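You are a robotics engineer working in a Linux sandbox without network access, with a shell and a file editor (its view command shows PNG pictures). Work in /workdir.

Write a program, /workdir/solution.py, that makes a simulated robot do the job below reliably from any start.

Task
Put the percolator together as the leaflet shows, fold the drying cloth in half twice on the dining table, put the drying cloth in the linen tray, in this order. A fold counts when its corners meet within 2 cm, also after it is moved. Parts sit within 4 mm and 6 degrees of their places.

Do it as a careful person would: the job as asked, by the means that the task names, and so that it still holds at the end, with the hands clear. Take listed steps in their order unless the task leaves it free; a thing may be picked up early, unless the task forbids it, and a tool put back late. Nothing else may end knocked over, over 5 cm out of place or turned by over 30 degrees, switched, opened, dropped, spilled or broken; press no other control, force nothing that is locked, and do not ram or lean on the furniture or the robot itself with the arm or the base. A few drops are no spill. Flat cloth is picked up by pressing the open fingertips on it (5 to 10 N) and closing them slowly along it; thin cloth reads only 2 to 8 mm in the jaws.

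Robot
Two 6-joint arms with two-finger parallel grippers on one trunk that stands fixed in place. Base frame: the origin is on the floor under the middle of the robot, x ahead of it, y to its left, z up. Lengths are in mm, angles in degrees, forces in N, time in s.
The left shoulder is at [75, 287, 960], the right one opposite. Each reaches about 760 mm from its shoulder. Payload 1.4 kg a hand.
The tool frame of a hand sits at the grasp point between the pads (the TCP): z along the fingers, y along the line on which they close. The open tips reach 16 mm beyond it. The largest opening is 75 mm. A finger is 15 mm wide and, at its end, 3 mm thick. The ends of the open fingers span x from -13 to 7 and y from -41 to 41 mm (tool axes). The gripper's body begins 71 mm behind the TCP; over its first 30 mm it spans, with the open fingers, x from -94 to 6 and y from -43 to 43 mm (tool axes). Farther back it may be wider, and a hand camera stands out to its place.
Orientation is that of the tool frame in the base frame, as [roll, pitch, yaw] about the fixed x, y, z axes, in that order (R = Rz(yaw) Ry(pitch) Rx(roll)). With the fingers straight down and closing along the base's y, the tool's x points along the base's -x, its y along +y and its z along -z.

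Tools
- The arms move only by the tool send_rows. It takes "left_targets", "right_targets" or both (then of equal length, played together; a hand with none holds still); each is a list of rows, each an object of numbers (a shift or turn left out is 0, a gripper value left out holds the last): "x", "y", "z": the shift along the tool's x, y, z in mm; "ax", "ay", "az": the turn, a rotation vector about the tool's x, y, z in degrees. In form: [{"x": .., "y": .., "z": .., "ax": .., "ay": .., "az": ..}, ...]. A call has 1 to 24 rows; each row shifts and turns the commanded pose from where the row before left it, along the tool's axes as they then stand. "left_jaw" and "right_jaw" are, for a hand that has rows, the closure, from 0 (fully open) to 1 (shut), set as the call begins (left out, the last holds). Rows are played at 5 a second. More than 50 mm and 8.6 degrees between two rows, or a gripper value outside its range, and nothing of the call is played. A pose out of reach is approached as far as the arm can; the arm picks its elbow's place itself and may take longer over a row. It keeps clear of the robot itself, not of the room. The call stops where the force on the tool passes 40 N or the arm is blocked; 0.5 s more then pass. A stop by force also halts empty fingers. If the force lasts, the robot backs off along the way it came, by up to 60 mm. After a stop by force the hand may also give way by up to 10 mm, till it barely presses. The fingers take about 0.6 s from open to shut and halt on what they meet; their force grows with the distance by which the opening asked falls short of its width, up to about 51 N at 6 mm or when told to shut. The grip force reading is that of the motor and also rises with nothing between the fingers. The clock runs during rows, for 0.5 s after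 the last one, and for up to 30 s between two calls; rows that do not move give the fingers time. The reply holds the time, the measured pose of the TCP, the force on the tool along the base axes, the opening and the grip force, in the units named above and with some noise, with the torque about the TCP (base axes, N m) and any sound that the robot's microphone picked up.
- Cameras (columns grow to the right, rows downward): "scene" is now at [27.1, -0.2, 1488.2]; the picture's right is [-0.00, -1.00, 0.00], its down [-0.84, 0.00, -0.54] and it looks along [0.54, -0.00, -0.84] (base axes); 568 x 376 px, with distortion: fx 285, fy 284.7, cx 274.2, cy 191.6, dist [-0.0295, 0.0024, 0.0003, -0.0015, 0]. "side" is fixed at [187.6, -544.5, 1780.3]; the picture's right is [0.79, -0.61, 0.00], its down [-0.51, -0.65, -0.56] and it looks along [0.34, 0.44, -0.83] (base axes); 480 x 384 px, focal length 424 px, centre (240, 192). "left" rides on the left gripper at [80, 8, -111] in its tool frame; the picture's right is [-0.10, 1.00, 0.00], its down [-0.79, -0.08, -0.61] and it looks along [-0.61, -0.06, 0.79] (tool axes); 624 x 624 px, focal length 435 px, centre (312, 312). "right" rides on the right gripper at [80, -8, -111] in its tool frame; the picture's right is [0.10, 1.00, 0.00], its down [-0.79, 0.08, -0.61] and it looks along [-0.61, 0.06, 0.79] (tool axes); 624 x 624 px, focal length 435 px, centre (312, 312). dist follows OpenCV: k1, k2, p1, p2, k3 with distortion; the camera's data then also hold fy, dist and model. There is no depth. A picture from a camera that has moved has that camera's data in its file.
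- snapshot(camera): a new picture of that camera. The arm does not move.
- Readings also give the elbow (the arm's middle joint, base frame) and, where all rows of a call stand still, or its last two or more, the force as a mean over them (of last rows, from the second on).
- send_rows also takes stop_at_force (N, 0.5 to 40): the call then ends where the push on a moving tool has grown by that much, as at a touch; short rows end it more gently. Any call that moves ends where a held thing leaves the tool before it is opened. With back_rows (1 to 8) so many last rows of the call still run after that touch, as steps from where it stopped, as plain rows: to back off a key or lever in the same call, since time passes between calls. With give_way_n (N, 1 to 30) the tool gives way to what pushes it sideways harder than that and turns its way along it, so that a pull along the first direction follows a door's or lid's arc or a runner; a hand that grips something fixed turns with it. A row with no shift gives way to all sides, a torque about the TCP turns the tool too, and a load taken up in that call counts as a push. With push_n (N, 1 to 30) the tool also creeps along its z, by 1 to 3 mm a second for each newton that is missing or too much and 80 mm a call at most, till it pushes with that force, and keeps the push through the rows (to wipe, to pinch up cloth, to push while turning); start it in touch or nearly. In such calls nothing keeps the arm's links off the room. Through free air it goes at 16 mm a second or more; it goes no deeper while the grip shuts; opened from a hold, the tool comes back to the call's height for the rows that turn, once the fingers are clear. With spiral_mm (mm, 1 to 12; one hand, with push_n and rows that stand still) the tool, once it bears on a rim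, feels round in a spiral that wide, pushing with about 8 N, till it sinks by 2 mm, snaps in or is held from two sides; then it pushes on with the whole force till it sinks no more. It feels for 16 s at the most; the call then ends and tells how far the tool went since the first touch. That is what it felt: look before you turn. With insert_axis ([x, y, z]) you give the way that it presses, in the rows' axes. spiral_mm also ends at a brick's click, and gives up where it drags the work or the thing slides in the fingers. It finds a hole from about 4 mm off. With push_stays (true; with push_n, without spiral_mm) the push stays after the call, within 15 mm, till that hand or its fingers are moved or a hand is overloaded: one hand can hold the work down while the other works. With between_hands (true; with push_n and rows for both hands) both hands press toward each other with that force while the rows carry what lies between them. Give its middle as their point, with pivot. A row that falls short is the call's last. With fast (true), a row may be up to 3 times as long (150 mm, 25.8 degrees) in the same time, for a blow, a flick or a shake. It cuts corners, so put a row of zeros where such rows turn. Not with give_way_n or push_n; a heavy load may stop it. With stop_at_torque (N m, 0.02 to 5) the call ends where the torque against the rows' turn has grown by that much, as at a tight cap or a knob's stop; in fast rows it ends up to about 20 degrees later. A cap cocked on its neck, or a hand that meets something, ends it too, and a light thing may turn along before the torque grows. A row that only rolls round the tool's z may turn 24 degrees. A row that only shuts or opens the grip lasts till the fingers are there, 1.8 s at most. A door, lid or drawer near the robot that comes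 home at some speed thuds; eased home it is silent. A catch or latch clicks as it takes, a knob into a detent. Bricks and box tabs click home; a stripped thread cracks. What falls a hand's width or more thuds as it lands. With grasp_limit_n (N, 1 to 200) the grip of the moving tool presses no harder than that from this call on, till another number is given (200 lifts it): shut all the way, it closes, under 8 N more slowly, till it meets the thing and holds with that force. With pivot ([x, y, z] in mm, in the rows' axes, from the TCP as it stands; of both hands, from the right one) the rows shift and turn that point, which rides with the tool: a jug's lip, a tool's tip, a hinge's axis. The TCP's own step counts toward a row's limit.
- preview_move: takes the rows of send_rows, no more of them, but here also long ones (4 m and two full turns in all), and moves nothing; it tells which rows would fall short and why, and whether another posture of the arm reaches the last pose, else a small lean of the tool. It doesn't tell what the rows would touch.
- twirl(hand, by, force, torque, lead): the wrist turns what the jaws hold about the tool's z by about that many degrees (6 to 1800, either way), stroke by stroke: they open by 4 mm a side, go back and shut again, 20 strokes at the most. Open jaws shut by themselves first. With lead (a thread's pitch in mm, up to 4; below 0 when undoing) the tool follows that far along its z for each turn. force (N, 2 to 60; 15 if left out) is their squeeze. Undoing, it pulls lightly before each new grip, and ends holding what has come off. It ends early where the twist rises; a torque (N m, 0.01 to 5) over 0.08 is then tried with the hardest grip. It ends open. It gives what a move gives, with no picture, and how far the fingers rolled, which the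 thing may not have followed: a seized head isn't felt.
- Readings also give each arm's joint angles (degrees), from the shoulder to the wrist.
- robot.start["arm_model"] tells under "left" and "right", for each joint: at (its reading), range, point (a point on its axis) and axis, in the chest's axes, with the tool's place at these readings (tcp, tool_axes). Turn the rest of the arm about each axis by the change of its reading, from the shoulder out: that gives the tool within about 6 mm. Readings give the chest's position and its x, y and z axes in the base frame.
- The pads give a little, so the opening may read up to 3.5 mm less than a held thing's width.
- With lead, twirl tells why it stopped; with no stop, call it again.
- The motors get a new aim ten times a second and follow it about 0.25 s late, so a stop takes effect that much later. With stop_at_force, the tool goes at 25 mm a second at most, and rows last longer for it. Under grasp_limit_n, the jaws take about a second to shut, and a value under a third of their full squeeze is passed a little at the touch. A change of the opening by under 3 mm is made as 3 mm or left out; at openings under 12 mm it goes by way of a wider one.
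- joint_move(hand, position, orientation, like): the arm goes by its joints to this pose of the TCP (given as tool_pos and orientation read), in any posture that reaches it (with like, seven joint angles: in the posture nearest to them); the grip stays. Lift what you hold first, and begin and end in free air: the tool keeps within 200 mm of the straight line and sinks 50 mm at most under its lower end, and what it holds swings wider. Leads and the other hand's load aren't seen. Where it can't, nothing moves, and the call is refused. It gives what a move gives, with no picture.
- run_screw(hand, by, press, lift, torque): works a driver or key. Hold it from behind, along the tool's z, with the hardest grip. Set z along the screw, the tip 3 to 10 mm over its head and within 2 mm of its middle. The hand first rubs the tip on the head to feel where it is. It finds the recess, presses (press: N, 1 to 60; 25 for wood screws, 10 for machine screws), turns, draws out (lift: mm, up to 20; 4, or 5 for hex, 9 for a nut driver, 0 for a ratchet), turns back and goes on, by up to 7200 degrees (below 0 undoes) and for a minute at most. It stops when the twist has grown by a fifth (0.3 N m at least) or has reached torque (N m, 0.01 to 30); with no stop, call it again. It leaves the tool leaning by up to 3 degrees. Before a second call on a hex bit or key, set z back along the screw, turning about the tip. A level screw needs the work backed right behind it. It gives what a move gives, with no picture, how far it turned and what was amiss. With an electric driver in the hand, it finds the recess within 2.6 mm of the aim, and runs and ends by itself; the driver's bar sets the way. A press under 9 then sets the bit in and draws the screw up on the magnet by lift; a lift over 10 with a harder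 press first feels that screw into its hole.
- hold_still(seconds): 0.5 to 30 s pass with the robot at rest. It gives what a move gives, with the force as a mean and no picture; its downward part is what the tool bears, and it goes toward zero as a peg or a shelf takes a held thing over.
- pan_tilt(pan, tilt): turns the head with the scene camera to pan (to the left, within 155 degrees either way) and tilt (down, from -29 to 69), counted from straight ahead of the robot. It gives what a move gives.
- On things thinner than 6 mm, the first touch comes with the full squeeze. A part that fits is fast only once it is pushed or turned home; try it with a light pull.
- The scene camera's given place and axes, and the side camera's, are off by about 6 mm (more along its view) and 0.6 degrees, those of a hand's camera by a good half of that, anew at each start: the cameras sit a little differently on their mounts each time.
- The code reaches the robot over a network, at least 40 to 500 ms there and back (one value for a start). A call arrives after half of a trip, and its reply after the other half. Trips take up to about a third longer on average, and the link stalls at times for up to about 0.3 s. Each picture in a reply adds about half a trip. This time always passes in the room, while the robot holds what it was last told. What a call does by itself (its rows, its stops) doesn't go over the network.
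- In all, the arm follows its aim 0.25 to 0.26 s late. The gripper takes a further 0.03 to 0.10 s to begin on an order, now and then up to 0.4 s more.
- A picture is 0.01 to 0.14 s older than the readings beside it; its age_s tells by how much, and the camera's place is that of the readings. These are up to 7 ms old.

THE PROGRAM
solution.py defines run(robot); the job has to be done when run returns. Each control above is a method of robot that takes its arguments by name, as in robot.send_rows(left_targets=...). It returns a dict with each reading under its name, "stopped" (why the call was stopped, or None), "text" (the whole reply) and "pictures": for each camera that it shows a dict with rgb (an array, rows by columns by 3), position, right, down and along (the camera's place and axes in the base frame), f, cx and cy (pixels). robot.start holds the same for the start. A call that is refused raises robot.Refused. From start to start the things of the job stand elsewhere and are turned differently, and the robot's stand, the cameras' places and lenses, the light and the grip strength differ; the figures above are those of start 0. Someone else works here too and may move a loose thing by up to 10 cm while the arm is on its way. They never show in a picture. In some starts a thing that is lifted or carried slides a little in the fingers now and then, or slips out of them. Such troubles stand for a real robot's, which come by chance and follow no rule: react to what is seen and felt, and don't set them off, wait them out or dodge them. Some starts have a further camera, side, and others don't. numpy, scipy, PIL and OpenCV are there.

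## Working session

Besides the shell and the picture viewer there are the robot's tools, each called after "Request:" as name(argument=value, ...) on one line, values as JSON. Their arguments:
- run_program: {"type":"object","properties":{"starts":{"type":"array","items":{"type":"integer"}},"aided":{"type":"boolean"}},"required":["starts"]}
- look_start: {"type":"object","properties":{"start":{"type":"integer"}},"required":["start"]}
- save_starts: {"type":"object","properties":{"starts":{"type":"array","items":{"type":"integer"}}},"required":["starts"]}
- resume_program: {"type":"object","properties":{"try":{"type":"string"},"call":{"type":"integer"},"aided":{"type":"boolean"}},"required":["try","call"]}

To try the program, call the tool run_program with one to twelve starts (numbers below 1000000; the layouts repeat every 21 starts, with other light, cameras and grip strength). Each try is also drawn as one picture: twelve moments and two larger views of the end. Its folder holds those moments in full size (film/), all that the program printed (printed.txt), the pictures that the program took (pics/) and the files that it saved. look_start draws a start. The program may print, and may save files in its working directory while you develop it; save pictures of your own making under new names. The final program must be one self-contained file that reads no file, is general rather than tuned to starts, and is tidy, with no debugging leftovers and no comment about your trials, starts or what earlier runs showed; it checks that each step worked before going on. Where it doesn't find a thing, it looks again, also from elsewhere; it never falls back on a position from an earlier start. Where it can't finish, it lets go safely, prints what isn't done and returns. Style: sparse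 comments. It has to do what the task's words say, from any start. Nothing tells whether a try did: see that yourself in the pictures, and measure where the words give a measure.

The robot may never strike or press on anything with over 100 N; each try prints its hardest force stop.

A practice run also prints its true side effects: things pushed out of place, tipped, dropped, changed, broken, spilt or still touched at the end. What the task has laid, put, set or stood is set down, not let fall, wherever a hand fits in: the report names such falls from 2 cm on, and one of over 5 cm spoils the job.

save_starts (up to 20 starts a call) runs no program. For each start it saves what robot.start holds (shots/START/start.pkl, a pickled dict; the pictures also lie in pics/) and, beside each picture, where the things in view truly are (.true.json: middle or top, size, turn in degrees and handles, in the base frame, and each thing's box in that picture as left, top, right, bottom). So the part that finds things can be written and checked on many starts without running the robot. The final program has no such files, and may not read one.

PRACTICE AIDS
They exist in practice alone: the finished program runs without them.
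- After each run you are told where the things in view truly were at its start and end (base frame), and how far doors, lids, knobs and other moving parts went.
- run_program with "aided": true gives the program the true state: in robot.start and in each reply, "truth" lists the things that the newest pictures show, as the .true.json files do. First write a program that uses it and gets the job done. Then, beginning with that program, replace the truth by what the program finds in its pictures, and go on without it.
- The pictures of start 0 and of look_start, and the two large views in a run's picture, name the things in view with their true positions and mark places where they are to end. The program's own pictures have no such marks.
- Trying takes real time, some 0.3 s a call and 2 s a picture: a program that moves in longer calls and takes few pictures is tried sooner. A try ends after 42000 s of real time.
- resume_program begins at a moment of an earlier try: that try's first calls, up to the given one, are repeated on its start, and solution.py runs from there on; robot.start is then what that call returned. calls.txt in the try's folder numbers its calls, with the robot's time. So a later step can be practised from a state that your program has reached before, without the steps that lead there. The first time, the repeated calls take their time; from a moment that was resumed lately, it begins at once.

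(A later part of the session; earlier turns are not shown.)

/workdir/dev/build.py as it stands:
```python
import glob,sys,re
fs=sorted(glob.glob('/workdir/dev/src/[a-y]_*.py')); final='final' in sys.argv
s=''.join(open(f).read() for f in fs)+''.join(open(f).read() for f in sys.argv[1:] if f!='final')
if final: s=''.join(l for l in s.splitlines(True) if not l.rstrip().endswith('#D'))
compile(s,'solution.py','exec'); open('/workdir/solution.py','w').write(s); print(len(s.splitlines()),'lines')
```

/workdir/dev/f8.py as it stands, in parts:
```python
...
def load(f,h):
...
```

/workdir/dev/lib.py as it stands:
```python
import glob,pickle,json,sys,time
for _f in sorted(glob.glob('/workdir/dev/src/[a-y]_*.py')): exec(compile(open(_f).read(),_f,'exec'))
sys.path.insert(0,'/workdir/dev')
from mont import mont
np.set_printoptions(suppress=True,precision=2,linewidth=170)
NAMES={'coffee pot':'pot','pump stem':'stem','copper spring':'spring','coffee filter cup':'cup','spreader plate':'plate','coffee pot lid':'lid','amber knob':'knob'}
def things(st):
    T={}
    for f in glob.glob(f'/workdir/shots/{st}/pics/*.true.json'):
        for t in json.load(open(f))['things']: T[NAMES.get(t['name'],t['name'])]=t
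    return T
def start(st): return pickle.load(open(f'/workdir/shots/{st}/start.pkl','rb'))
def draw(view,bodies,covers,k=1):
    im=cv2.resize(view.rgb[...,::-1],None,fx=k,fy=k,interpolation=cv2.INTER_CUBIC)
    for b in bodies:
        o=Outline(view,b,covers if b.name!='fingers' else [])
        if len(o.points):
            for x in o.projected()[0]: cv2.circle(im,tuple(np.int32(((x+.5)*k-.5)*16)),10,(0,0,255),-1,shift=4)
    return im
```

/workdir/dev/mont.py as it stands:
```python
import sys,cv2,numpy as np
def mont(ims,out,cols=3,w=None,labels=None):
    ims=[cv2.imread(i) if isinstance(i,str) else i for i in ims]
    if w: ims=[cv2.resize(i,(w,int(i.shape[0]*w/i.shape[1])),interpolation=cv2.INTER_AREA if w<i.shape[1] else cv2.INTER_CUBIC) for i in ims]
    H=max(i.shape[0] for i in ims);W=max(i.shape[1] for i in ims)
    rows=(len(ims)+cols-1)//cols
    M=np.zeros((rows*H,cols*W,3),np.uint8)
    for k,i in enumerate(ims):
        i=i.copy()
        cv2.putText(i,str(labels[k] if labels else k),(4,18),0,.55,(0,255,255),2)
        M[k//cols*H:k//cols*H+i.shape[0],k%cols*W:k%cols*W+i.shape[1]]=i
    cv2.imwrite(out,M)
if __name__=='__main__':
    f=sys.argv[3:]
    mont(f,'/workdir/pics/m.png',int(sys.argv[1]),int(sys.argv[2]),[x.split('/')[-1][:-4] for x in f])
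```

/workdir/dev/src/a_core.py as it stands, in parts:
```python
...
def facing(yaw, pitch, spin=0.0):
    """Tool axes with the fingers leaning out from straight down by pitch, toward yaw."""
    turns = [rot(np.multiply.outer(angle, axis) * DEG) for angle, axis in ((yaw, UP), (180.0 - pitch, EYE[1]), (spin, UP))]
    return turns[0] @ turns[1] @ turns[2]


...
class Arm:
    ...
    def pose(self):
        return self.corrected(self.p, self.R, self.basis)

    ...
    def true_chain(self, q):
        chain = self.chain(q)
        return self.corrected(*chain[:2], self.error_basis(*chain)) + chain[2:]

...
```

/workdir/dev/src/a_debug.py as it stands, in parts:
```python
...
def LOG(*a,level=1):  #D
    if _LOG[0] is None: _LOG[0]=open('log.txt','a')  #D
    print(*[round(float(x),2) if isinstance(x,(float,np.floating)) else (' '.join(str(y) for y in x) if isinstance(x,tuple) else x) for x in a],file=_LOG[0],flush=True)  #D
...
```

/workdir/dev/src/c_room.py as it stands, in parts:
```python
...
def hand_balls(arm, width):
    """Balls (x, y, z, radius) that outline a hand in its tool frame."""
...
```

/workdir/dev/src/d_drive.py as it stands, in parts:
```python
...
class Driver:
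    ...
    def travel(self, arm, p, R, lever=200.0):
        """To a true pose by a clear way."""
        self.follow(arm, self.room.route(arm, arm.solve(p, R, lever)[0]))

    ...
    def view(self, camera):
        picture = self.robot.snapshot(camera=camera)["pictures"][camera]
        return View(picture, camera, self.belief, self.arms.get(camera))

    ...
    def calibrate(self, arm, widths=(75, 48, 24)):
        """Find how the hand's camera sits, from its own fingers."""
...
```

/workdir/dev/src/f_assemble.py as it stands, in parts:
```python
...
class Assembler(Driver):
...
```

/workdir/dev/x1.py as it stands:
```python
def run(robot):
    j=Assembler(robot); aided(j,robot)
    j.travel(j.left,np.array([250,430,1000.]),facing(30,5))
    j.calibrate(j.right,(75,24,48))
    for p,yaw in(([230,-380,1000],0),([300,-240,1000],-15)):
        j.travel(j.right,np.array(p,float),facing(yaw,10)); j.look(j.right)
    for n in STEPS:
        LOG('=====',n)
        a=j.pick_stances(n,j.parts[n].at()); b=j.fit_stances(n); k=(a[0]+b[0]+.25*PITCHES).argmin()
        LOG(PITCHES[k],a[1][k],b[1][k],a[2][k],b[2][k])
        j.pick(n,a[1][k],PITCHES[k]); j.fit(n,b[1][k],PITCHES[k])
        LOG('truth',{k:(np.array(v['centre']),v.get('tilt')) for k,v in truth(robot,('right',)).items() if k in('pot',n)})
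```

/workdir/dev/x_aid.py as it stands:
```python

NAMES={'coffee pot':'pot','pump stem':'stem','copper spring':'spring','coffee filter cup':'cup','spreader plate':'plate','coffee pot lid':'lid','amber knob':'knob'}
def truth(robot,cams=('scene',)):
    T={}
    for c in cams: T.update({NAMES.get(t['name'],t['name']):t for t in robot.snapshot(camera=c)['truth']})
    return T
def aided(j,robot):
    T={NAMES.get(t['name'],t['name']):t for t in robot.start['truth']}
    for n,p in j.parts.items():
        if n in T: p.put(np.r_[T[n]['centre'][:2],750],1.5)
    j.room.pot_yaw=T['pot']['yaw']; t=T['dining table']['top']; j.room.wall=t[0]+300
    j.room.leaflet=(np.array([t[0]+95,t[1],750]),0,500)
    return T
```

```bash
cd /workdir; grep -v '^   t ' runs/008_start3/log.txt | sed 's/  */ /g' | grep -v '^ v' | cut -c1-150 | awk '/off/{sub(/hand.*rod/,"rod")}1' | head -150
```

```text
route 0 0 112.4 [20. 20.]
calibrate right {'fingers': 0.95720434} [ 5.36 -4.27 -5.41 -0.01 -0. 0. ]
calibrate right {'fingers': 0.9278945} [ 5.35 -3.79 -5.47 -0. 0. 0. ]
calibrate right {'fingers': 0.9382716} [ 5.37 -3.75 -5.45 -0. 0. 0. ]
route 0 0 112.6 [20. 20.]
route 0 0 104.2 [20. 20.]
===== stem
15.0 -6.82 13.25 64.92 29.29
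route 0 0 1.7 [20. 20.]
miss [-0.07 0.45 -0.76]
width 9.0 23.9
in hand [4.2 0. 0. ] [0. 0.] 118.72
in hand [ 4.47 -0.23 0.72] [ 0.06 -0.07]
route 7 0 6.2 [20. 20.]
 off [ 0.3 -1.17] 158.56 tilt [-0.21 0.02] F [-1.6 -0.6 -1. ] rod [ -0.24 -1.27 289.51]
 off [ 0.64 -0.68] 154.85 tilt [-0.08 0.09] F [ 0.7 -0.2 0.4] rod [ 0.42 -0.63 285.79]
 off [-0.76 -0.52] 115.69 tilt [0.42 0.12] F [2.3 1. 0.4] rod [ 0.18 -0.35 246.63]
 off [0.25 0.61] 118.57 tilt [ 0.22 -0.03] F [-0.9 -0.2 -1.1] rod [ 0.72 0.42 249.51]
 off [0.24 0.65] 118.6 tilt [ 0.22 -0.05] F [ 0. -0.9 -0.5] rod [ 0.7 0.41 249.54]
 off [-0.4 0.48] 117.06 tilt [ 0.34 -0.09] F [ 0.1 -0.6 -0.5] rod [ 0.35 0.16 248. ]
 off [-0.46 0.42] 117.13 tilt [ 0.36 -0.1 ] F [ 1.4 0.4 -1. ] rod [ 0.32 0.07 248.07]
 off [-0.42 0.42] 117.12 tilt [ 0.35 -0.11] F [ 0.1 1.1 -0.8] rod [ 0.35 0.05 248.06]
 off [0.5 0.48] 118.43 tilt [ 0.18 -0.1 ] F [-0.5 0. -1.1] rod [ 0.88 0.12 249.37]
 off [0.86 0.31] 118.44 tilt [ 0.14 -0.1 ] F [ 0.3 0.4 -0.1] rod [ 1.15 -0.05 249.38]
 off [-0.82 -1.16] 116.55 tilt [ 0.44 -0.05] F [-0.2 0.4 0. ] rod [ 0.16 -1.39 247.48]
 off [-0.15 -1.02] 117.48 tilt [ 0.36 -0.03] F [-0.7 0.3 0.2] rod [ 0.64 -1.23 248.42]
 off [ 0.79 -0.82] 115.66 tilt [ 0.25 -0.08] F [ 0.3 1.3 -0.3] rod [ 1.32 -1.11 246.6 ]
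 off [ 0.36 -0.91] 112.79 tilt [ 0.31 -0.06] F [ 0.4 0.8 -0.5] rod [ 1.03 -1.17 243.73]
 off [-0.14 -1.03] 108.63 tilt [ 0.42 -0.05] F [0.1 0.5 0.1] rod [ 0.78 -1.25 239.57]
 off [-0.18 -1. ] 105.19 tilt [ 0.43 -0.05] F [ 0.3 1. -0.2] rod [ 0.78 -1.22 236.13]
 off [ 1.62 -0.59] 92.49 tilt [ 0.21 -0.14] F [-0.4 -0.2 -0.4] rod [ 2.08 -1. 223.42]
 off [-0.86 -0.91] 76.96 tilt [ 0.54 -0.08] F [ 0.1 0.5 -1. ] rod [ 0.36 -1.17 207.89]
 off [2.05 0.23] 63.62 tilt [ 0.16 -0.2 ] F [ 0.4 -0.1 -0.4] rod [ 2.4 -0.3 194.55]
 off [-0.28 0.18] 48.08 tilt [ 0.15 -0.24] F [-0.1 -0.1 0.4] rod [ 0.05 -0.43 179.01]
 off [-1.33 -0.08] 33.7 tilt [ 0.15 -0.26] F [-0.1 -0.7 -1.6] rod [ -1. -0.72 164.64]
 off [0.62 0.21] 18.71 tilt [-0.03 -0.23] F [-1.1 -0.5 -0.5] rod [ 0.53 -0.34 149.65]
 off [0.41 0.24] 5.63 tilt [-0.15 -0.27] F [-2.2 0. 0.4] rod [ 0.07 -0.39 136.56]
 off [0.42 0.2 ] 5.7 tilt [-0.2 -0.25] F [-0.5 -0.2 4.2] rod [ -0.05 -0.39 136.63]
 off [0.89 0.27] 5.7 tilt [-0.45 -0.14] F [ 0.3 -0.2 4.7] rod [ -0.15 -0.06 136.63]
 off [0.82 0.3 ] 5.82 tilt [-0.54 -0.09] F [-0.7 -0.1 9.3] rod [ -0.42 0.09 136.75]
seated [-0.16 0.19 3.2 ] [-0.2 0.02]
truth {'pot': (array([ 438., -211., 807.]), 0), 'stem': (array([ 438., -211., 819.]), 0)}
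===== spring
10.0 28.7 13.25 10.71 6.73
route 0 4 0.5 [20. 17.27]
miss [ 0.29 -0.2 1.03]
width 15.9 26.6
in hand [3.6 0. 0. ] [0. 0.] 20.44
in hand [ 5.82 -0.61 0.15] [1.71 0.27]
route 7 0 0.5 [15.09 20. ]
 off [6.33 1.91] 159.76 tilt [ 0.92 -1.99] F [1.7 0.2 0. ] rod [ -0.71 0.19 134.37]
 off [-0.75 -1.93] 150.33 tilt [ 0.88 -0.42] F [ 2.3 -0.4 0.6] rod [ -0.82 0.16 134.83]
 off [0.49 0.21] 137.67 tilt [ 0.19 -0.09] F [ 0. 1. -0.3] rod [ -0.92 0.13 135.35]
 off [-0.01 0.08] 136.21 tilt [ 0.41 -0.18] F [ 0.2 -0.6 -0.3] rod [ -1. 0.1 135.57]
 off [-0.32 0.84] 132.98 tilt [ 0.45 -0.34] F [0.5 0.2 0.4] rod [ -1.09 0.07 135.82]
 off [0.38 1.07] 129.88 tilt [ 0.31 -0.44] F [ 1. -0.3 -0.2] rod [ -1.21 0.02 136.04]
 off [0.69 1.17] 128.44 tilt [ 0.35 -0.54] F [0.9 0.4 1. ] rod [ -1.27 -0. 136.12]
 off [1.37 1.3 ] 125.93 tilt [ 0.16 -0.67] F [-0.8 0.6 0.9] rod [ -1.29 -0.01 136.14]
 off [1.31 1.19] 113.12 tilt [-0.02 -0.55] F [ 0.3 0.4 -0.1] rod [ -1.14 0.06 135.71]
 off [0.89 1.11] 97.57 tilt [ 0.26 -0.82] F [-0.5 0.1 0.4] rod [ -1.14 0.05 135.7 ]
 off [0.83 1.09] 83.05 tilt [-0.21 -1.3 ] F [1. 0.3 0.7] rod [ -1.14 0.05 135.71]
 off [0.54 1.1 ] 67.97 tilt [-0.21 -1.33] F [ 0.8 -0.1 0.1] rod [ -1.14 0.05 135.71]
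 off [0.6 1.21] 53.5 tilt [-0.22 -1.34] F [0.1 0.2 2.3] rod [ -1.14 0.05 135.71]
seated [-0.76 0.3 51.42] [ 0.69 -0.36]
truth {'pot': (array([ 439., -209., 807.]), 0), 'spring': (array([ 438., -209., 815.]), 0)}
===== cup
10.0 -10.73 13.24 24.1 4.65
route 0 1 3.2 [20. 20.]
miss [-0.74 -1.31 -0.88]
width 56.3 21.6
in hand [2.68 0. 0. ] [0. 0.] 41.6
in hand [ 1.93 -0.21 0.58] [-0.04 0.24]
route 1 2 2.9 [20. 20.]
 off [-2.18 -4.37] 159.15 tilt [0.38 0.34] F [-1. 0.8 0.3] rod [ -1.27 0.02 135.78]
 off [-0.27 0.36] 153.77 tilt [0.51 0.33] F [-0.1 0.2 -0.7] rod [ -1.3 0.03 135.81]
 off [1.24 1.12] 135.05 tilt [-0.21 -0.17] F [1.8 0.2 0. ] rod [ -1.3 0.03 135.81]
 off [0.12 0.73] 136.05 tilt [-0.12 -0.14] F [-0.6 0.9 0. ] rod [ -1.3 0.03 135.81]
 off [-0.55 0.2 ] 136.34 tilt [-0.03 -0.12] F [ 0.3 -0.2 -1. ] rod [ -1.3 0.03 135.81]
 off [-0.54 0.16] 136.39 tilt [-0.04 -0.13] F [ 1.3 0.4 -0.6] rod [ -1.3 0.03 135.81]
 off [-0.99 -0.71] 137.27 tilt [ 0.11 -0.08] F [2. 0.7 0.3] rod [ -1.3 0.03 135.81]
 off [ 0.02 -0.54] 138.42 tilt [-0.08 0.08] F [ 0.1 -0.2 -0.5] rod [ -1.31 0.03 135.83]
 off [ 0.43 -0.37] 138.48 tilt [-0.13 -0.09] F [-0.9 -0.3 -0.2] rod [ -1.31 0.03 135.83]
 off [ 1.7 -0.05] 138.39 tilt [-0.42 -0.15] F [ 0.9 -0.8 0. ] rod [ -1.31 0.03 135.83]
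 off [-1.71 -0.79] 133.7 tilt [ 0.11 -0.05] F [ 0.7 -0.2 -0.4] rod [ -1.31 0.03 135.83]
 off [ 0.05 -0.16] 137.54 tilt [-0.16 -0.12] F [-1.4 -0.4 -0.2] rod [ -1.31 0.03 135.83]
 off [1.46 0.22] 137.6 tilt [-0.48 -0.01] F [-0.7 1.6 -0.4] rod [ -1.31 0.03 135.84]
 off [1.96 0.36] 135.11 tilt [-0.66 -0.05] F [ 1.1 -0.5 0.2] rod [ -1.3 0.04 135.84]
 off [1.25 0.27] 133.26 tilt [-0.48 -0.17] F [0.2 0.2 0.3] rod [ -1.3 0.04 135.85]
 off [1.04 0.34] 130.98 tilt [-0.55 -0.19] F [-0.8 0.2 -0.1] rod [ -1.34 0.02 135.89]
 off [1.95 0.66] 115.17 tilt [-0.47 -0.36] F [ 0.3 0.2 -0.4] rod [ -1.3 0.04 135.86]
 off [1.8 0.62] 98.86 tilt [-0.58 -0.4 ] F [-0.5 0.2 -0.1] rod [ -1.26 0.06 135.85]
 off [1.89 0.64] 84.82 tilt [-0.61 -0.34] F [-0.6 -0.5 -0.3] rod [ -1.25 0.07 135.78]
 off [1.47 0.48] 74.79 tilt [-0.8 -0.35] F [ 0.5 -0.4 2.9] rod [ -1.25 0.06 135.78]
 off [1.56 0.52] 74.87 tilt [-0.83 -0.36] F [-0.7 0.9 2.8] rod [ -1.24 0.06 135.68]
 off [1.67 0.56] 74.86 tilt [-0.87 -0.35] F [0.4 0.3 3.7] rod [ -1.24 0.06 135.57]
 off [1.7 0.59] 74.86 tilt [-0.9 -0.35] F [0.4 0.2 5.5] rod [ -1.22 0.07 135.46]
 off [1.81 0.66] 74.75 tilt [-0.97 -0.39] F [-0.3 -0.3 7.2] rod [ -1.22 0.07 135.36]
seated [ 0.86 0.98 75.11] [0.08 0.17]
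truth {'pot': (array([ 439., -209., 807.]), 0), 'cup': (array([ 441., -207., 845.]), 0)}
===== plate
0.0 34.02 13.23 19.57 25.61
route 0 4 7.2 [20. 20.]
miss [-0.02 0.08 -0.2 ]
width 19.7 21.6
in hand [-1.61 0. 0. ] [0. 0.] 21.68
in hand [-1.33 -0.08 0.59] [-0.35 0.01]
route 4 2 1.8 [20. 20.]
 off [ 0.07 -2.04] 158.48 tilt [-0.88 0.43] F [-1.4 0.2 -0.6] rod [ -1.26 0.07 135.38]
 off [ 1.2 -0.09] 154.18 tilt [ 0.01 -0.01] F [-1.4 0.4 0.1] rod [ -1.27 0.07 135.39]
 off [ 0.36 -0.37] 138.5 tilt [0.03 0.04] F [-0.4 1. -0.4] rod [ -1.27 0.07 135.39]
 off [-0.21 -0.6 ] 135.6 tilt [ 0.15 -0.13] F [ 0.9 0.2 -0.3] rod [ -1.26 0.07 135.39]
 off [-0.61 -0.65] 136.64 tilt [ 0.26 -0.07] F [-0.7 -1. 0. ] rod [ -1.27 0.07 135.39]
 off [ 0.27 -0.46] 137.28 tilt [ 0.1 -0.14] F [-0.1 -0.3 -0.6] rod [ -1.26 0.08 135.39]
 off [ 0.3 -0.46] 137.3 tilt [ 0.05 -0.14] F [-0.4 0.3 0. ] rod [ -1.25 0.08 135.38]
 off [ 0.31 -0.05] 137.26 tilt [ 0.04 -0.19] F [ 0. 0.1 -0.3] rod [ -1.24 0.09 135.38]
 off [0.76 0.17] 135.39 tilt [-0.1 -0.2] F [-0.4 0.1 -0.6] rod [ -1.24 0.09 135.37]
 off [0.71 0.25] 132.14 tilt [-0.02 -0.21] F [ 0. 0.2 -1.1] rod [ -1.24 0.1 135.37]
 off [1.33 0.4 ] 129.25 tilt [-0.22 -0.24] F [-0.1 -0.4 1.2] rod [ -1.24 0.1 135.37]
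 off [1.24 0.72] 126.62 tilt [-0.23 -0.19] F [ 0.5 1.3 -0.9] rod [ -1.25 0.09 135.36]
 off [1.28 0.92] 114.94 tilt [-0.33 -0.21] F [0.7 0.2 3.1] rod [ -1.26 0.09 135.36]
 off [1.26 0.93] 114.92 tilt [-0.3 -0.23] F [ 1.5 -0.5 4.7] rod [ -1.27 0.08 135.37]
 off [1.24 0.95] 114.93 tilt [-0.31 -0.22] F [2.6 0.6 5.4] rod [ -1.29 0.07 135.37]
 off [1.14 0.91] 114.96 tilt [-0.4 -0.26] F [1.7 0.5 7.5] rod [ -1.31 0.07 135.37]
seated [ 0.07 1.31 114.95] [-0.5 -0.13]
truth {'pot': (array([ 439., -209., 807.]), 0), 'plate': (array([ 440., -207., 872.]), 0)}
===== lid
20.0 2.95 13.23 28.73 41.1
route 0 1 1.6 [20. 20.]
miss [ 1.81 -1.59 3.14]
width 28.1 21.4
in hand [3.42 0. 0. ] [0. 0.] 52.01
in hand [ 3.91 -0.25 0.87] [ 0.12 -0.5 ]
route 4 0 5.6 [20. 20.]
 off [-4.02 -4.88] 149.71 tilt [0.9 0.43] F [0.5 0.1 0.1] rod [ -1.19 0.09 135.37]
 off [-0.19 0.13] 153.59 tilt [-0.04 0.01] F [2.1 0.3 0.3] rod [ -1.19 0.09 135.37]
 off [3.57 1.76] 123.86 tilt [-0.82 -0.25] F [-0.2 -0.2 -0.3] rod [ -1.19 0.09 135.37]
 off [-2.29 -0.25] 117.96 tilt [ 0.09 -0.12] F [-0.3 0. -0.4] rod [ -1.21 0.09 135.37]
 off [-0.48 0.51] 114.44 tilt [0.65 0.06] F [-0.8 0.6 -0.3] rod [ -1.21 0.09 135.37]
 off [0.36 0.79] 116.68 tilt [0.67 0.05] F [-0.6 0.3 -1.3] rod [ -1.21 0.09 135.37]
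 off [-0.03 0.53] 116.93 tilt [0.76 0.07] F [ 0.5 -0.7 -0.6] rod [ -1.21 0.09 135.37]
 off [0.71 0.33] 116.76 tilt [0.48 0.1 ] F [ 0.7 -0.6 -1. ] rod [ -1.21 0.09 135.37]
 off [0.18 0.13] 117.44 tilt [0.49 0.09] F [ 1. -1.2 -0.2] rod [ -1.21 0.09 135.37]
 off [-0.58 -0.06] 115.53 tilt [0.47 0.1 ] F [ 0. 0.1 -0.5] rod [ -1.21 0.09 135.37]
 off [-0.41 -0.14] 114.54 tilt [0.78 0.19] F [-1.1 0.3 1.2] rod [ -1.21 0.09 135.37]
 off [-0.06 0.23] 112.93 tilt [2.33 0.53] F [2. 0. 1.3] rod [ -1.21 0.09 135.37]
 off [-0.15 0.14] 111.6 tilt [2.38 0.59] F [-0.5 -0.1 0.8] rod [ -1.22 0.09 135.38]
 off [1.21 0.01] 107.72 tilt [ 0.03 -0.09] F [-1.3 0.1 2.5] rod [ -1.22 0.09 135.38]
seated [ 1.35 -0.12 108.07] [-0.37 -0.1 ]
truth {'pot': (array([ 439., -209., 807.]), 0), 'lid': (array([ 441., -209., 881.]), 0)}
===== knob
```

```bash
cd /workdir; grep -v '^   t ' runs/008_start3/log.txt | sed 's/  */ /g' | cut -c1-150 | awk '/off/{sub(/hand.*rod/,"rod")}1' | sed -n '/== knob/,$p' | grep -v '^ v' | tail -32; grep -n -E '^  v|=====' runs/008_start3/log.txt | sed -n '/== spring/,/== cup/p' | cut -d: -f2- | head -24; cd runs/008_start3; python3 ../../dev/mont.py 4 400 v004.jpg v008.jpg v035.jpg v038.jpg v041.jpg v056.jpg v059.jpg v085.jpg v088.jpg v107.jpg v110.jpg v127.jpg
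```

```text
 off [-0.47 0.23] 155.16 tilt [-0.69 -0.36] F [ 0.6 -0.3 -1.7] rod [ -1.24 0.08 135.38]
 off [-0.49 0.23] 155.25 tilt [-0.71 -0.42] F [0.4 0.1 0. ] rod [ -1.24 0.08 135.37]
 off [-0.71 0.11] 156.26 tilt [-0.61 -0.45] F [-0.8 -0.1 -0.8] rod [ -1.24 0.08 135.37]
 off [-0.64 0.09] 156.28 tilt [-0.64 -0.47] F [-0.2 0.1 -1. ] rod [ -1.24 0.08 135.37]
 off [0.82 0.39] 158.57 tilt [-0.92 -0.54] F [-0.8 -0.1 -1.2] rod [ -1.24 0.08 135.37]
 off [1.46 0.49] 157.31 tilt [-1.06 -0.59] F [ 0. -0.6 0.8] rod [ -1.24 0.08 135.37]
 off [ 1.42 -0.52] 155.25 tilt [-1.01 -0.54] F [0. 0.5 1. ] rod [ -1.24 0.08 135.37]
 off [ 1.43 -0.53] 155.16 tilt [-0.99 -0.53] F [-0.4 0.5 2.7] rod [ -1.23 0.08 135.37]
 off [ 1.43 -0.54] 155.12 tilt [-1.33 -0.6 ] F [-0.4 -0.1 3.8] rod [ -1.23 0.08 135.37]
idth: 28.7
right_grip_force: 21.5
right_joint angles: [12.7, 30.9, 0.0, 76.1, 66.0, 89.3, 2.6]
right_elbow: [211.8, -266.0, 1186.1]
right joints allow a turn about the tool's z of: [120.0, -120.0]
the right tool went since the first touch: [-0.2, -0.1, -0.1]
chest position: [-0.2, 0.1, 959.9]
chest axes: [[1.0, 0.0, 0.0001], [0.0, 1.0, -0.0001], [-0.0001, 0.0001, 1.0]]
head pan, tilt: [-1.7, 63.2]
 off [1.2 0.01] 154.62 tilt [-1.63 -1.89] F [-1.2 0.2 5.8] rod [ -1.23 0.08 135.37]
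 off [-0.28 0.65] 156.28 tilt [-1.74 -2.36] F [0.2 1.1 0.3] rod [ -1.23 0.08 135.37]
 off [-0.72 0.52] 155.74 tilt [-1.8 -2.44] F [ 1.1 -0.2 -0.7] rod [ -1.23 0.08 135.37]
 off [-0.95 0.6 ] 157.18 tilt [-2.02 -2.63] F [-1.2 -0.4 -0.3] rod [ -1.23 0.08 135.37]
 off [0.17 0.87] 155.52 tilt [-2.52 -2.87] F [0.8 0.7 0.6] rod [ -1.23 0.08 135.37]
 off [-0.89 0.58] 157.33 tilt [-2.81 -2.98] F [-0.3 -0.9 -0.3] rod [ -1.22 0.08 135.37]
 off [-1.14 0.53] 153.97 tilt [-2.79 -2.97] F [-0.6 -0.6 -0.3] rod [ -1.22 0.08 135.37]
 off [-2.72 0.13] 154.58 tilt [-2.56 -2.95] F [-0.2 -0.4 0.2] rod [ -1.22 0.08 135.37]
 off [-1.91 -0.23] 147.95 tilt [-2.91 -2.88] F [ 0.7 -0.1 2.9] rod [ -1.22 0.08 135.37]
 off [-1.85 -0.24] 147.81 tilt [-3.11 -2.85] F [0.7 0.6 4.1] rod [ -1.22 0.08 135.37]
 off [-1.86 -0.26] 147.84 tilt [-3.41 -2.77] F [ 0.3 -0.9 6.6] rod [ -1.22 0.08 135.37]
 off [-1.76 -0.29] 147.72 tilt [-3.48 -2.75] F [1. 0.6 7.2] rod [ -1.22 0.08 135.37]
seated [ -1.5 -0.7 147.05] [ 0.84 -0.5 ]
truth {'pot': (array([ 439., -209., 807.]), 0), 'knob': (array([ 441., -209., 910.]), 0)}
===== spring
  v34 right pot:0.79 spring:0.53
  v35 right pot:0.80 plate:1.00 spring:0.57
  v36 right spring:0.63
  v37 right spring:0.67
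  v38 right spring:0.61 pot:0.90 stem:0.86
  v39 right spring:0.74 pot:0.90 stem:0.86
  v40 right spring:0.75 pot:0.89 stem:0.83
  v41 right spring:0.71 pot:0.88 stem:0.82
  v42 right spring:0.63 pot:0.89 stem:0.79
  v43 right spring:0.67 pot:0.89 stem:0.75
  v44 right spring:0.67 pot:0.88 stem:0.73
  v45 right spring:0.67 pot:0.88 stem:0.76
  v46 right spring:0.60 pot:0.89 stem:0.61
  v47 right spring:0.59 pot:0.88 stem:0.28
  v48 right spring:0.59 pot:0.81 stem:0.24
  v49 right spring:0.56 pot:0.79 stem:0.27
  v50 right pot:0.78 stem:0.18
  v51 right pot:0.90 spring:0.80
===== cup
```

View /workdir/pics/m.png

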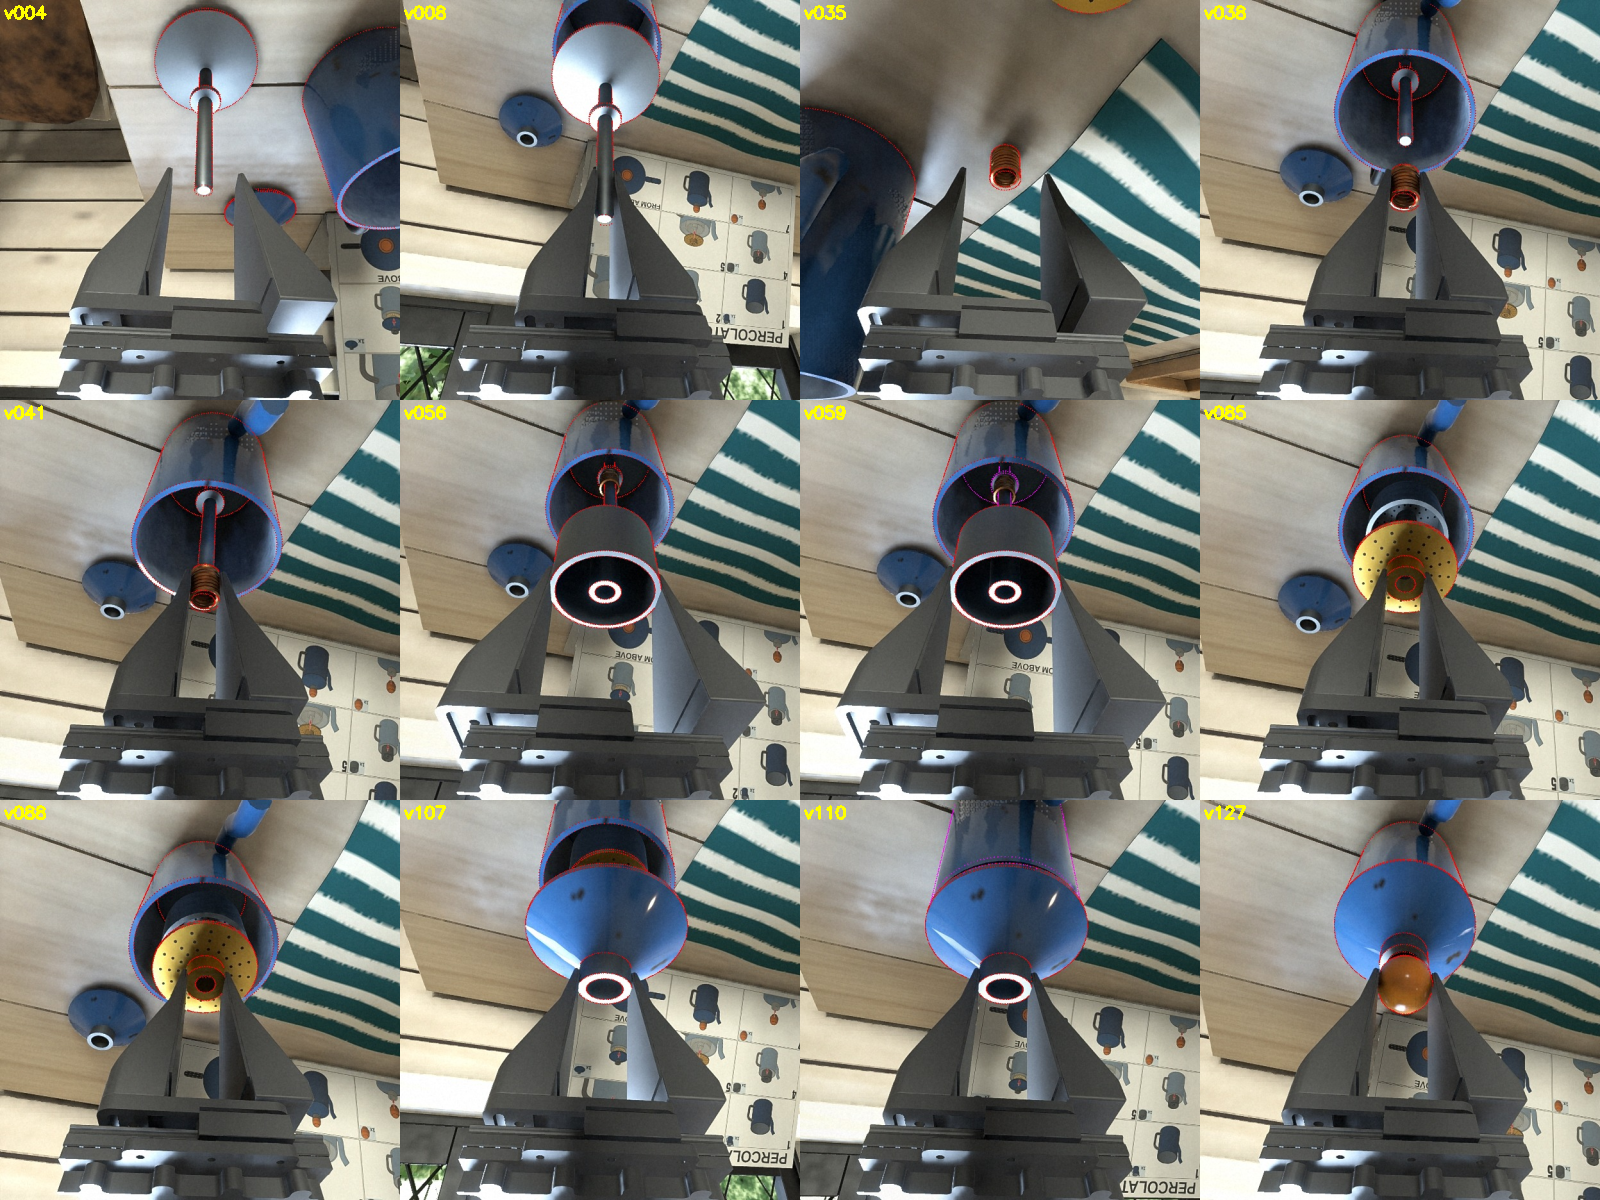

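```bash
cd /workdir; cat > dev/x2.py <<'EOF'
import pickle
def run(robot):
    j=Assembler(robot); aided(j,robot)
    j.calibrate(j.left,(75,))
    j.calibrate(j.right,(75,))
    out=[]
    for yaw,pitch,spin in ((0,20,0),(45,20,0),(-40,20,0),(90,10,0)):
        j.travel(j.right,np.array([380,-130,1010.]),facing(yaw,pitch,spin),60)
        for p,R in (([380,150,1090],facing(-90,48)),([330,130,1000],facing(-80,62))):
            j.travel(j.left,np.array(p,float),R,60)
            v=j.view('left'); out.append((v.rgb,v.pose(),v.f,j.right.pose(),j.right.true_chain(j.right.q)[3],j.right.width))
        v=j.view('scene'); out.append((v.rgb,v.pose(),v.f,j.right.pose(),j.right.true_chain(j.right.q)[3],j.right.width,v.centre))
    pickle.dump(out,open('hand.pkl','wb'))
    j.travel(j.left,np.array([250,430,1000.]),facing(30,5))
    for y in(-300,-100,-480):
      j.travel(j.right,np.array([300,y,960.]),facing(0,0))
      for z in (60,90,120,150):
        r=robot.preview_move(right_targets=[dict(z=z)]+[dict(x=10)]*12); LOG(y,z,r['text'][:300])
EOF
python3 dev/build.py dev/x_aid.py dev/x2.py
```

```text
911 lines
```

Request:
run_program(starts=[3], aided=true)

```text
start 3: the program ran to its end; ended at 51 s after 42 calls; force stops 0; side effects: none; picture: runs/009_start3/film.png
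truly, at the start (base frame, mm): coffee pot middle [438.0, -211.0, 807.0], turned -1.0 degrees; pump stem middle [419.0, -343.0, 815.0], turned 17.0 degrees; copper spring middle [367.0, -132.0, 760.0], turned 58.0 degrees; coffee filter cup middle [307.0, -347.0, 770.0], turned -134.0 degrees; spreader plate middle [263.0, -163.0, 757.0], turned 56.0 degrees; coffee pot lid middle [620.0, -271.0, 773.0], turned -24.0 degrees; amber knob middle [297.0, -271.0, 765.0], turned -108.0 degrees; drying cloth middle [425.0, 91.0, 751.0], its own corners [[276.0, -114.0, 751.0], [558.0, -116.0, 751.0], [567.0, 287.0, 751.0], [285.0, 289.0, 751.0]], 100% lying open; dining table top [521.0, 80.0, 750.0], turned -90.0 degrees; linen tray top [541.0, 474.0, 757.0], turned -89.0 degrees
truly, at the end (base frame, mm): coffee pot middle [438.0, -211.0, 807.0], turned -1.0 degrees; pump stem middle [419.0, -343.0, 815.0], turned 17.0 degrees; copper spring middle [367.0, -132.0, 760.0], turned 58.0 degrees; coffee filter cup middle [307.0, -347.0, 770.0], turned -134.0 degrees; spreader plate middle [263.0, -163.0, 757.0], turned 56.0 degrees; coffee pot lid middle [620.0, -271.0, 773.0], turned -24.0 degrees; amber knob middle [297.0, -271.0, 765.0], turned -108.0 degrees; drying cloth middle [425.0, 91.0, 751.0], its own corners [[276.0, -114.0, 751.0], [558.0, -116.0, 751.0], [567.0, 287.0, 751.0], [285.0, 289.0, 751.0]], 100% lying open; dining table top [521.0, 80.0, 750.0], turned -90.0 degrees; linen tray top [541.0, 474.0, 757.0], turned -89.0 degrees; linen tray middle [541.0, 474.0, 765.0], turned -89.0 degrees
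```

```bash
cd /workdir; grep -v '^   t' runs/009_start3/log.txt | tail -30 | cut -c1-330; cat > dev/t3.py <<'EOF'
from lib import *
out=pickle.load(open('/workdir/runs/009_start3/hand.pkl','rb')); ims=[]
class A: mirror=1
for o in out:
    rgb,(c,C),f,(p,R),J,w=o[:6]; cen=o[6] if len(o)>6 else np.array([311.5,311.5]); k=1 if len(o)==6 else 2.5
    im=cv2.resize(rgb[...,::-1],None,fx=k,fy=k,interpolation=cv2.INTER_CUBIC)
    B=hand_balls(A,w); P=np.vstack([B[:,:3]@R.T+p,J[3:5]]); r=np.r_[B[:,3],45,38]
    X=(P-c)@C; u=(X[:,:2]/X[:,2:]*f+cen)*k
    for a,b,z in zip(u,r,X[:,2]): cv2.circle(im,tuple(np.int32(a)),int(max(1,b/z*f*k)),(0,0,255),1)
    if k>1: m=np.int32(u[-20:].mean(0)); im=cv2.getRectSubPix(im,(624,624),(float(m[0]),float(m[1])))
    ims.append(im)
mont([ims[i] for i in(0,1,2,3,6,9)],'/workdir/pics/m.png',3)
EOF
cd dev; python3 t3.py
```

```text
calibrate left {'fingers': 0.96162283} [ 4.52 -0.24 -5.49  0.    0.   -0.  ]
calibrate right {'fingers': 0.95125794} [ 5.36 -4.27 -5.41 -0.01 -0.    0.  ]
route 0 0 54.9 [20. 20.]
route 0 0 54.4 [20. 20.]
route 0 0 146.2 [20. 20.]
route 0 0 111.0 [20. 20.]
route 0 0 147.9 [20. 20.]
route 0 0 146.2 [20. 20.]
route 0 0 109.3 [20. 20.]
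route 0 0 132.8 [20. 20.]
route 0 0 132.8 [20. 20.]
route 0 0 113.3 [20. 20.]
route 0 0 147.6 [20. 20.]
route 0 0 146.2 [20. 20.]
route 0 0 112.4 [20. 20.]
route 0 0 80.1 [20. 20.]
-300 60 right hand would fall short: row 10, 11, 12, 13 (row 10: the arm would meet the robot's body; short by 4.0 mm and 0.0 degrees; no clear posture reaches the last pose from here; it does with the tool turned by [0.0, 15.0, 0.0] degrees about the base axes)
-300 90 right hand would fall short: row 9, 10, 11, 12, 13 (row 9: the arm would meet the robot's body; short by 4.0 mm and 0.0 degrees; no clear posture reaches the last pose from here; it does with the tool turned by [-21.0, 21.0, 0.0] degrees about the base axes)
-300 120 right hand would fall short: row 9, 10, 11, 12, 13 (row 9: the arm would meet the robot's body; short by 9.0 mm and 0.0 degrees; no clear posture reaches the last pose from here; it does with the tool turned by [-21.0, 21.0, 0.0] degrees about the base axes)
-300 150 right hand would fall short: row 9, 10, 11, 12, 13 (row 9: the arm would meet the robot's body; short by 4.0 mm and 0.0 degrees; no clear posture reaches the last pose from here; it does with the tool turned by [-21.0, 21.0, 0.0] degrees about the base axes)
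route 0 0 63.7 [20. 20.]
-100 60 every row is in reach
-100 90 every row is in reach
-100 120 every row is in reach
-100 150 every row is in reach
route 0 0 57.0 [20. 20.]
-480 60 every row is in reach
-480 90 every row is in reach
-480 120 every row is in reach
-480 150 every row is in reach
```

View /workdir/pics/m.png

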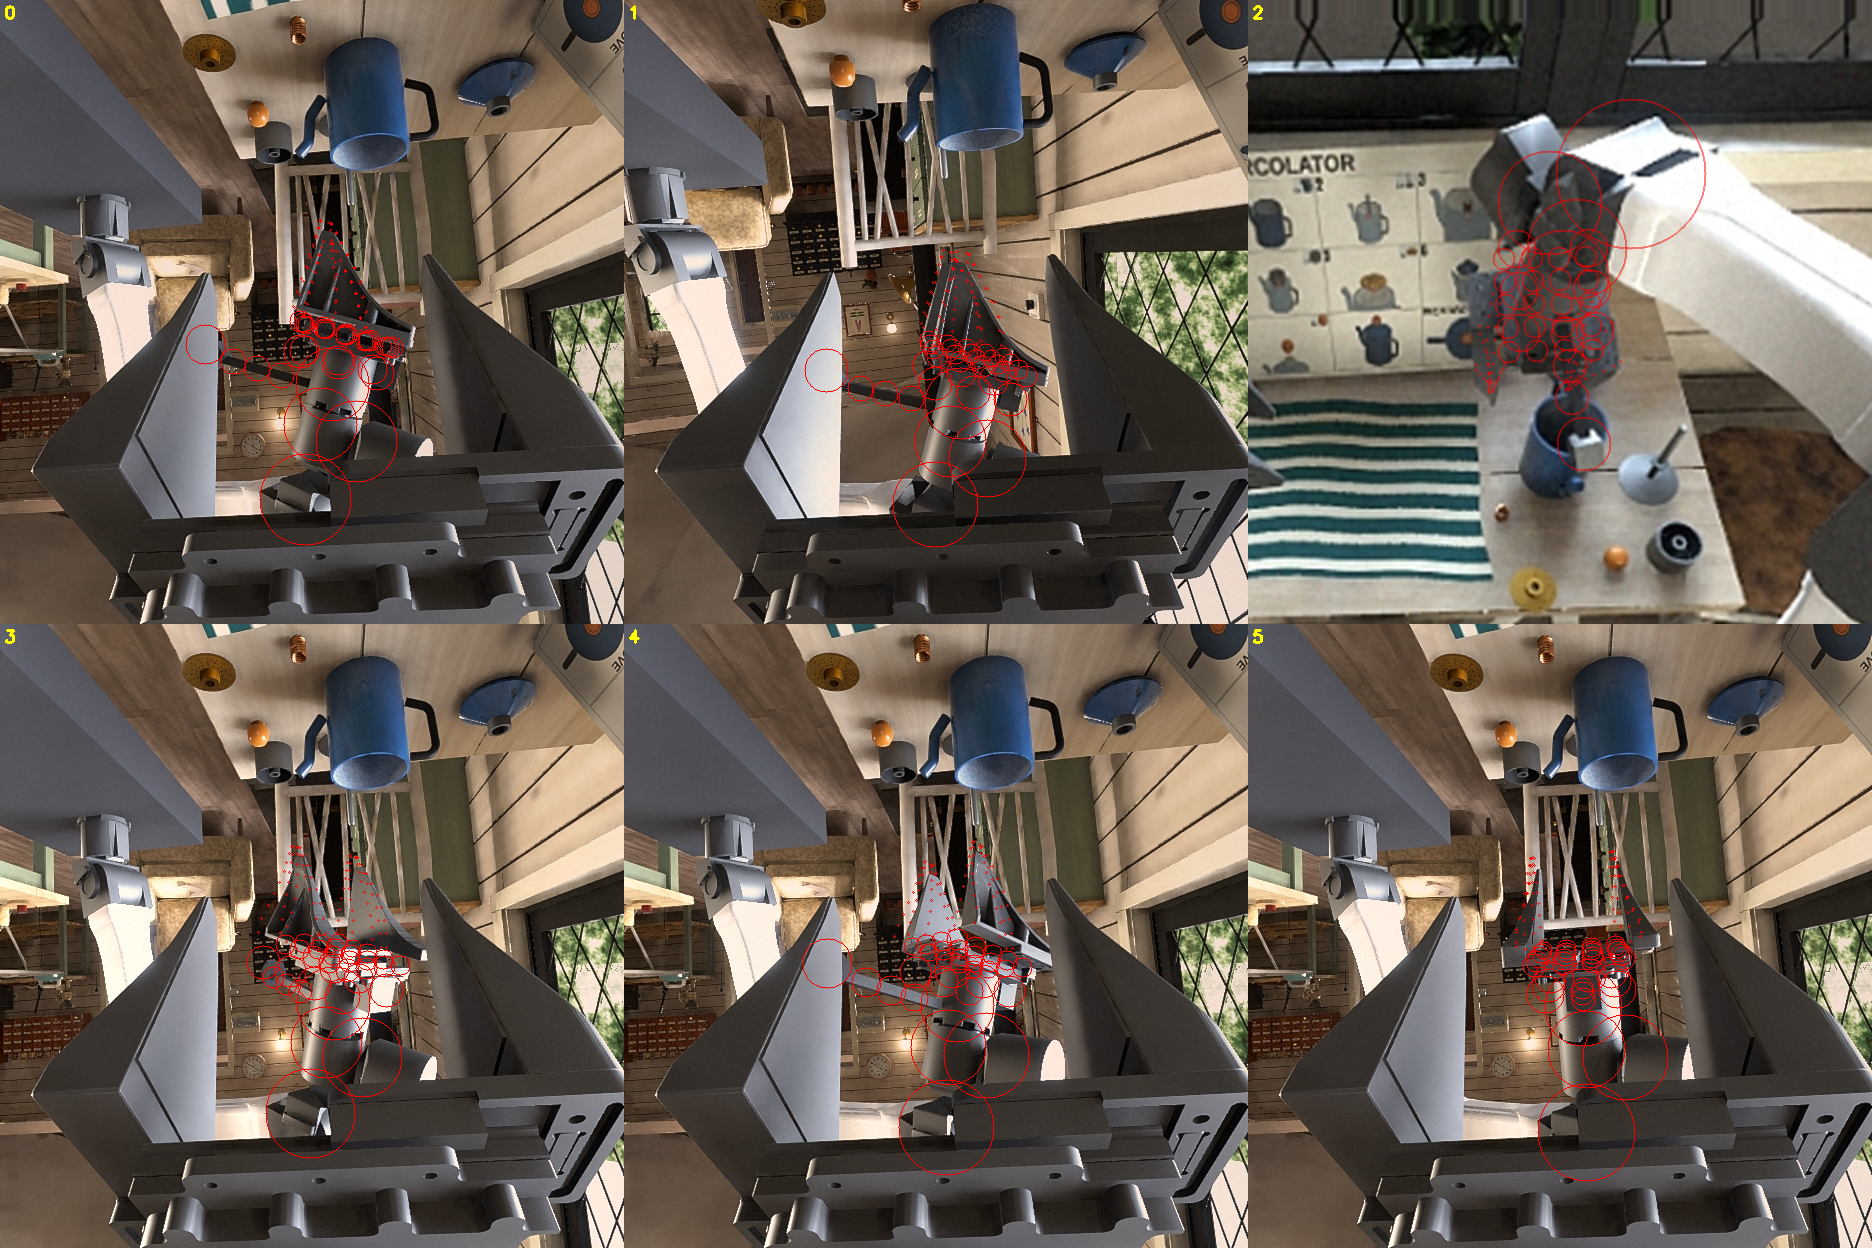

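```bash
cd /workdir; python3 - <<'EOF'
import cv2,glob,sys; sys.path.insert(0,'dev')
from mont import mont
fs=sorted(glob.glob('runs/008_start3/pics/*right.png'))
import numpy as np
def find(v):
    t=cv2.imread(f'runs/008_start3/v{v:03d}.jpg').astype(int)[::8,::8]
    return cv2.imread(min(fs,key=lambda f:np.abs(cv2.imread(f)[::8,::8]-t).mean()))
def crop(im,x,y,r): return cv2.resize(im[max(y-r,0):y+r,x-r:x+r],(400,400),interpolation=cv2.INTER_CUBIC)
g=lambda im:np.uint8(255*(im/255.)**.6)
a=find(38); l=cv2.imread(sorted(glob.glob('runs/009_start3/pics/*left.png'))[-1])
l2=cv2.imread(sorted(glob.glob('runs/009_start3/pics/*left.png'))[3])
mont([g(crop(a,320,215,40)),g(crop(a,318,290,50)),g(crop(find(8),318,330,40)),g(crop(find(124),322,280,70)),g(crop(find(125),322,260,80)),g(crop(find(122),322,200,80)),g(crop(l,219,72,30)),g(crop(l2,258,114,30))],'pics/m.png',4)
EOF
```

```text
(no output)
```

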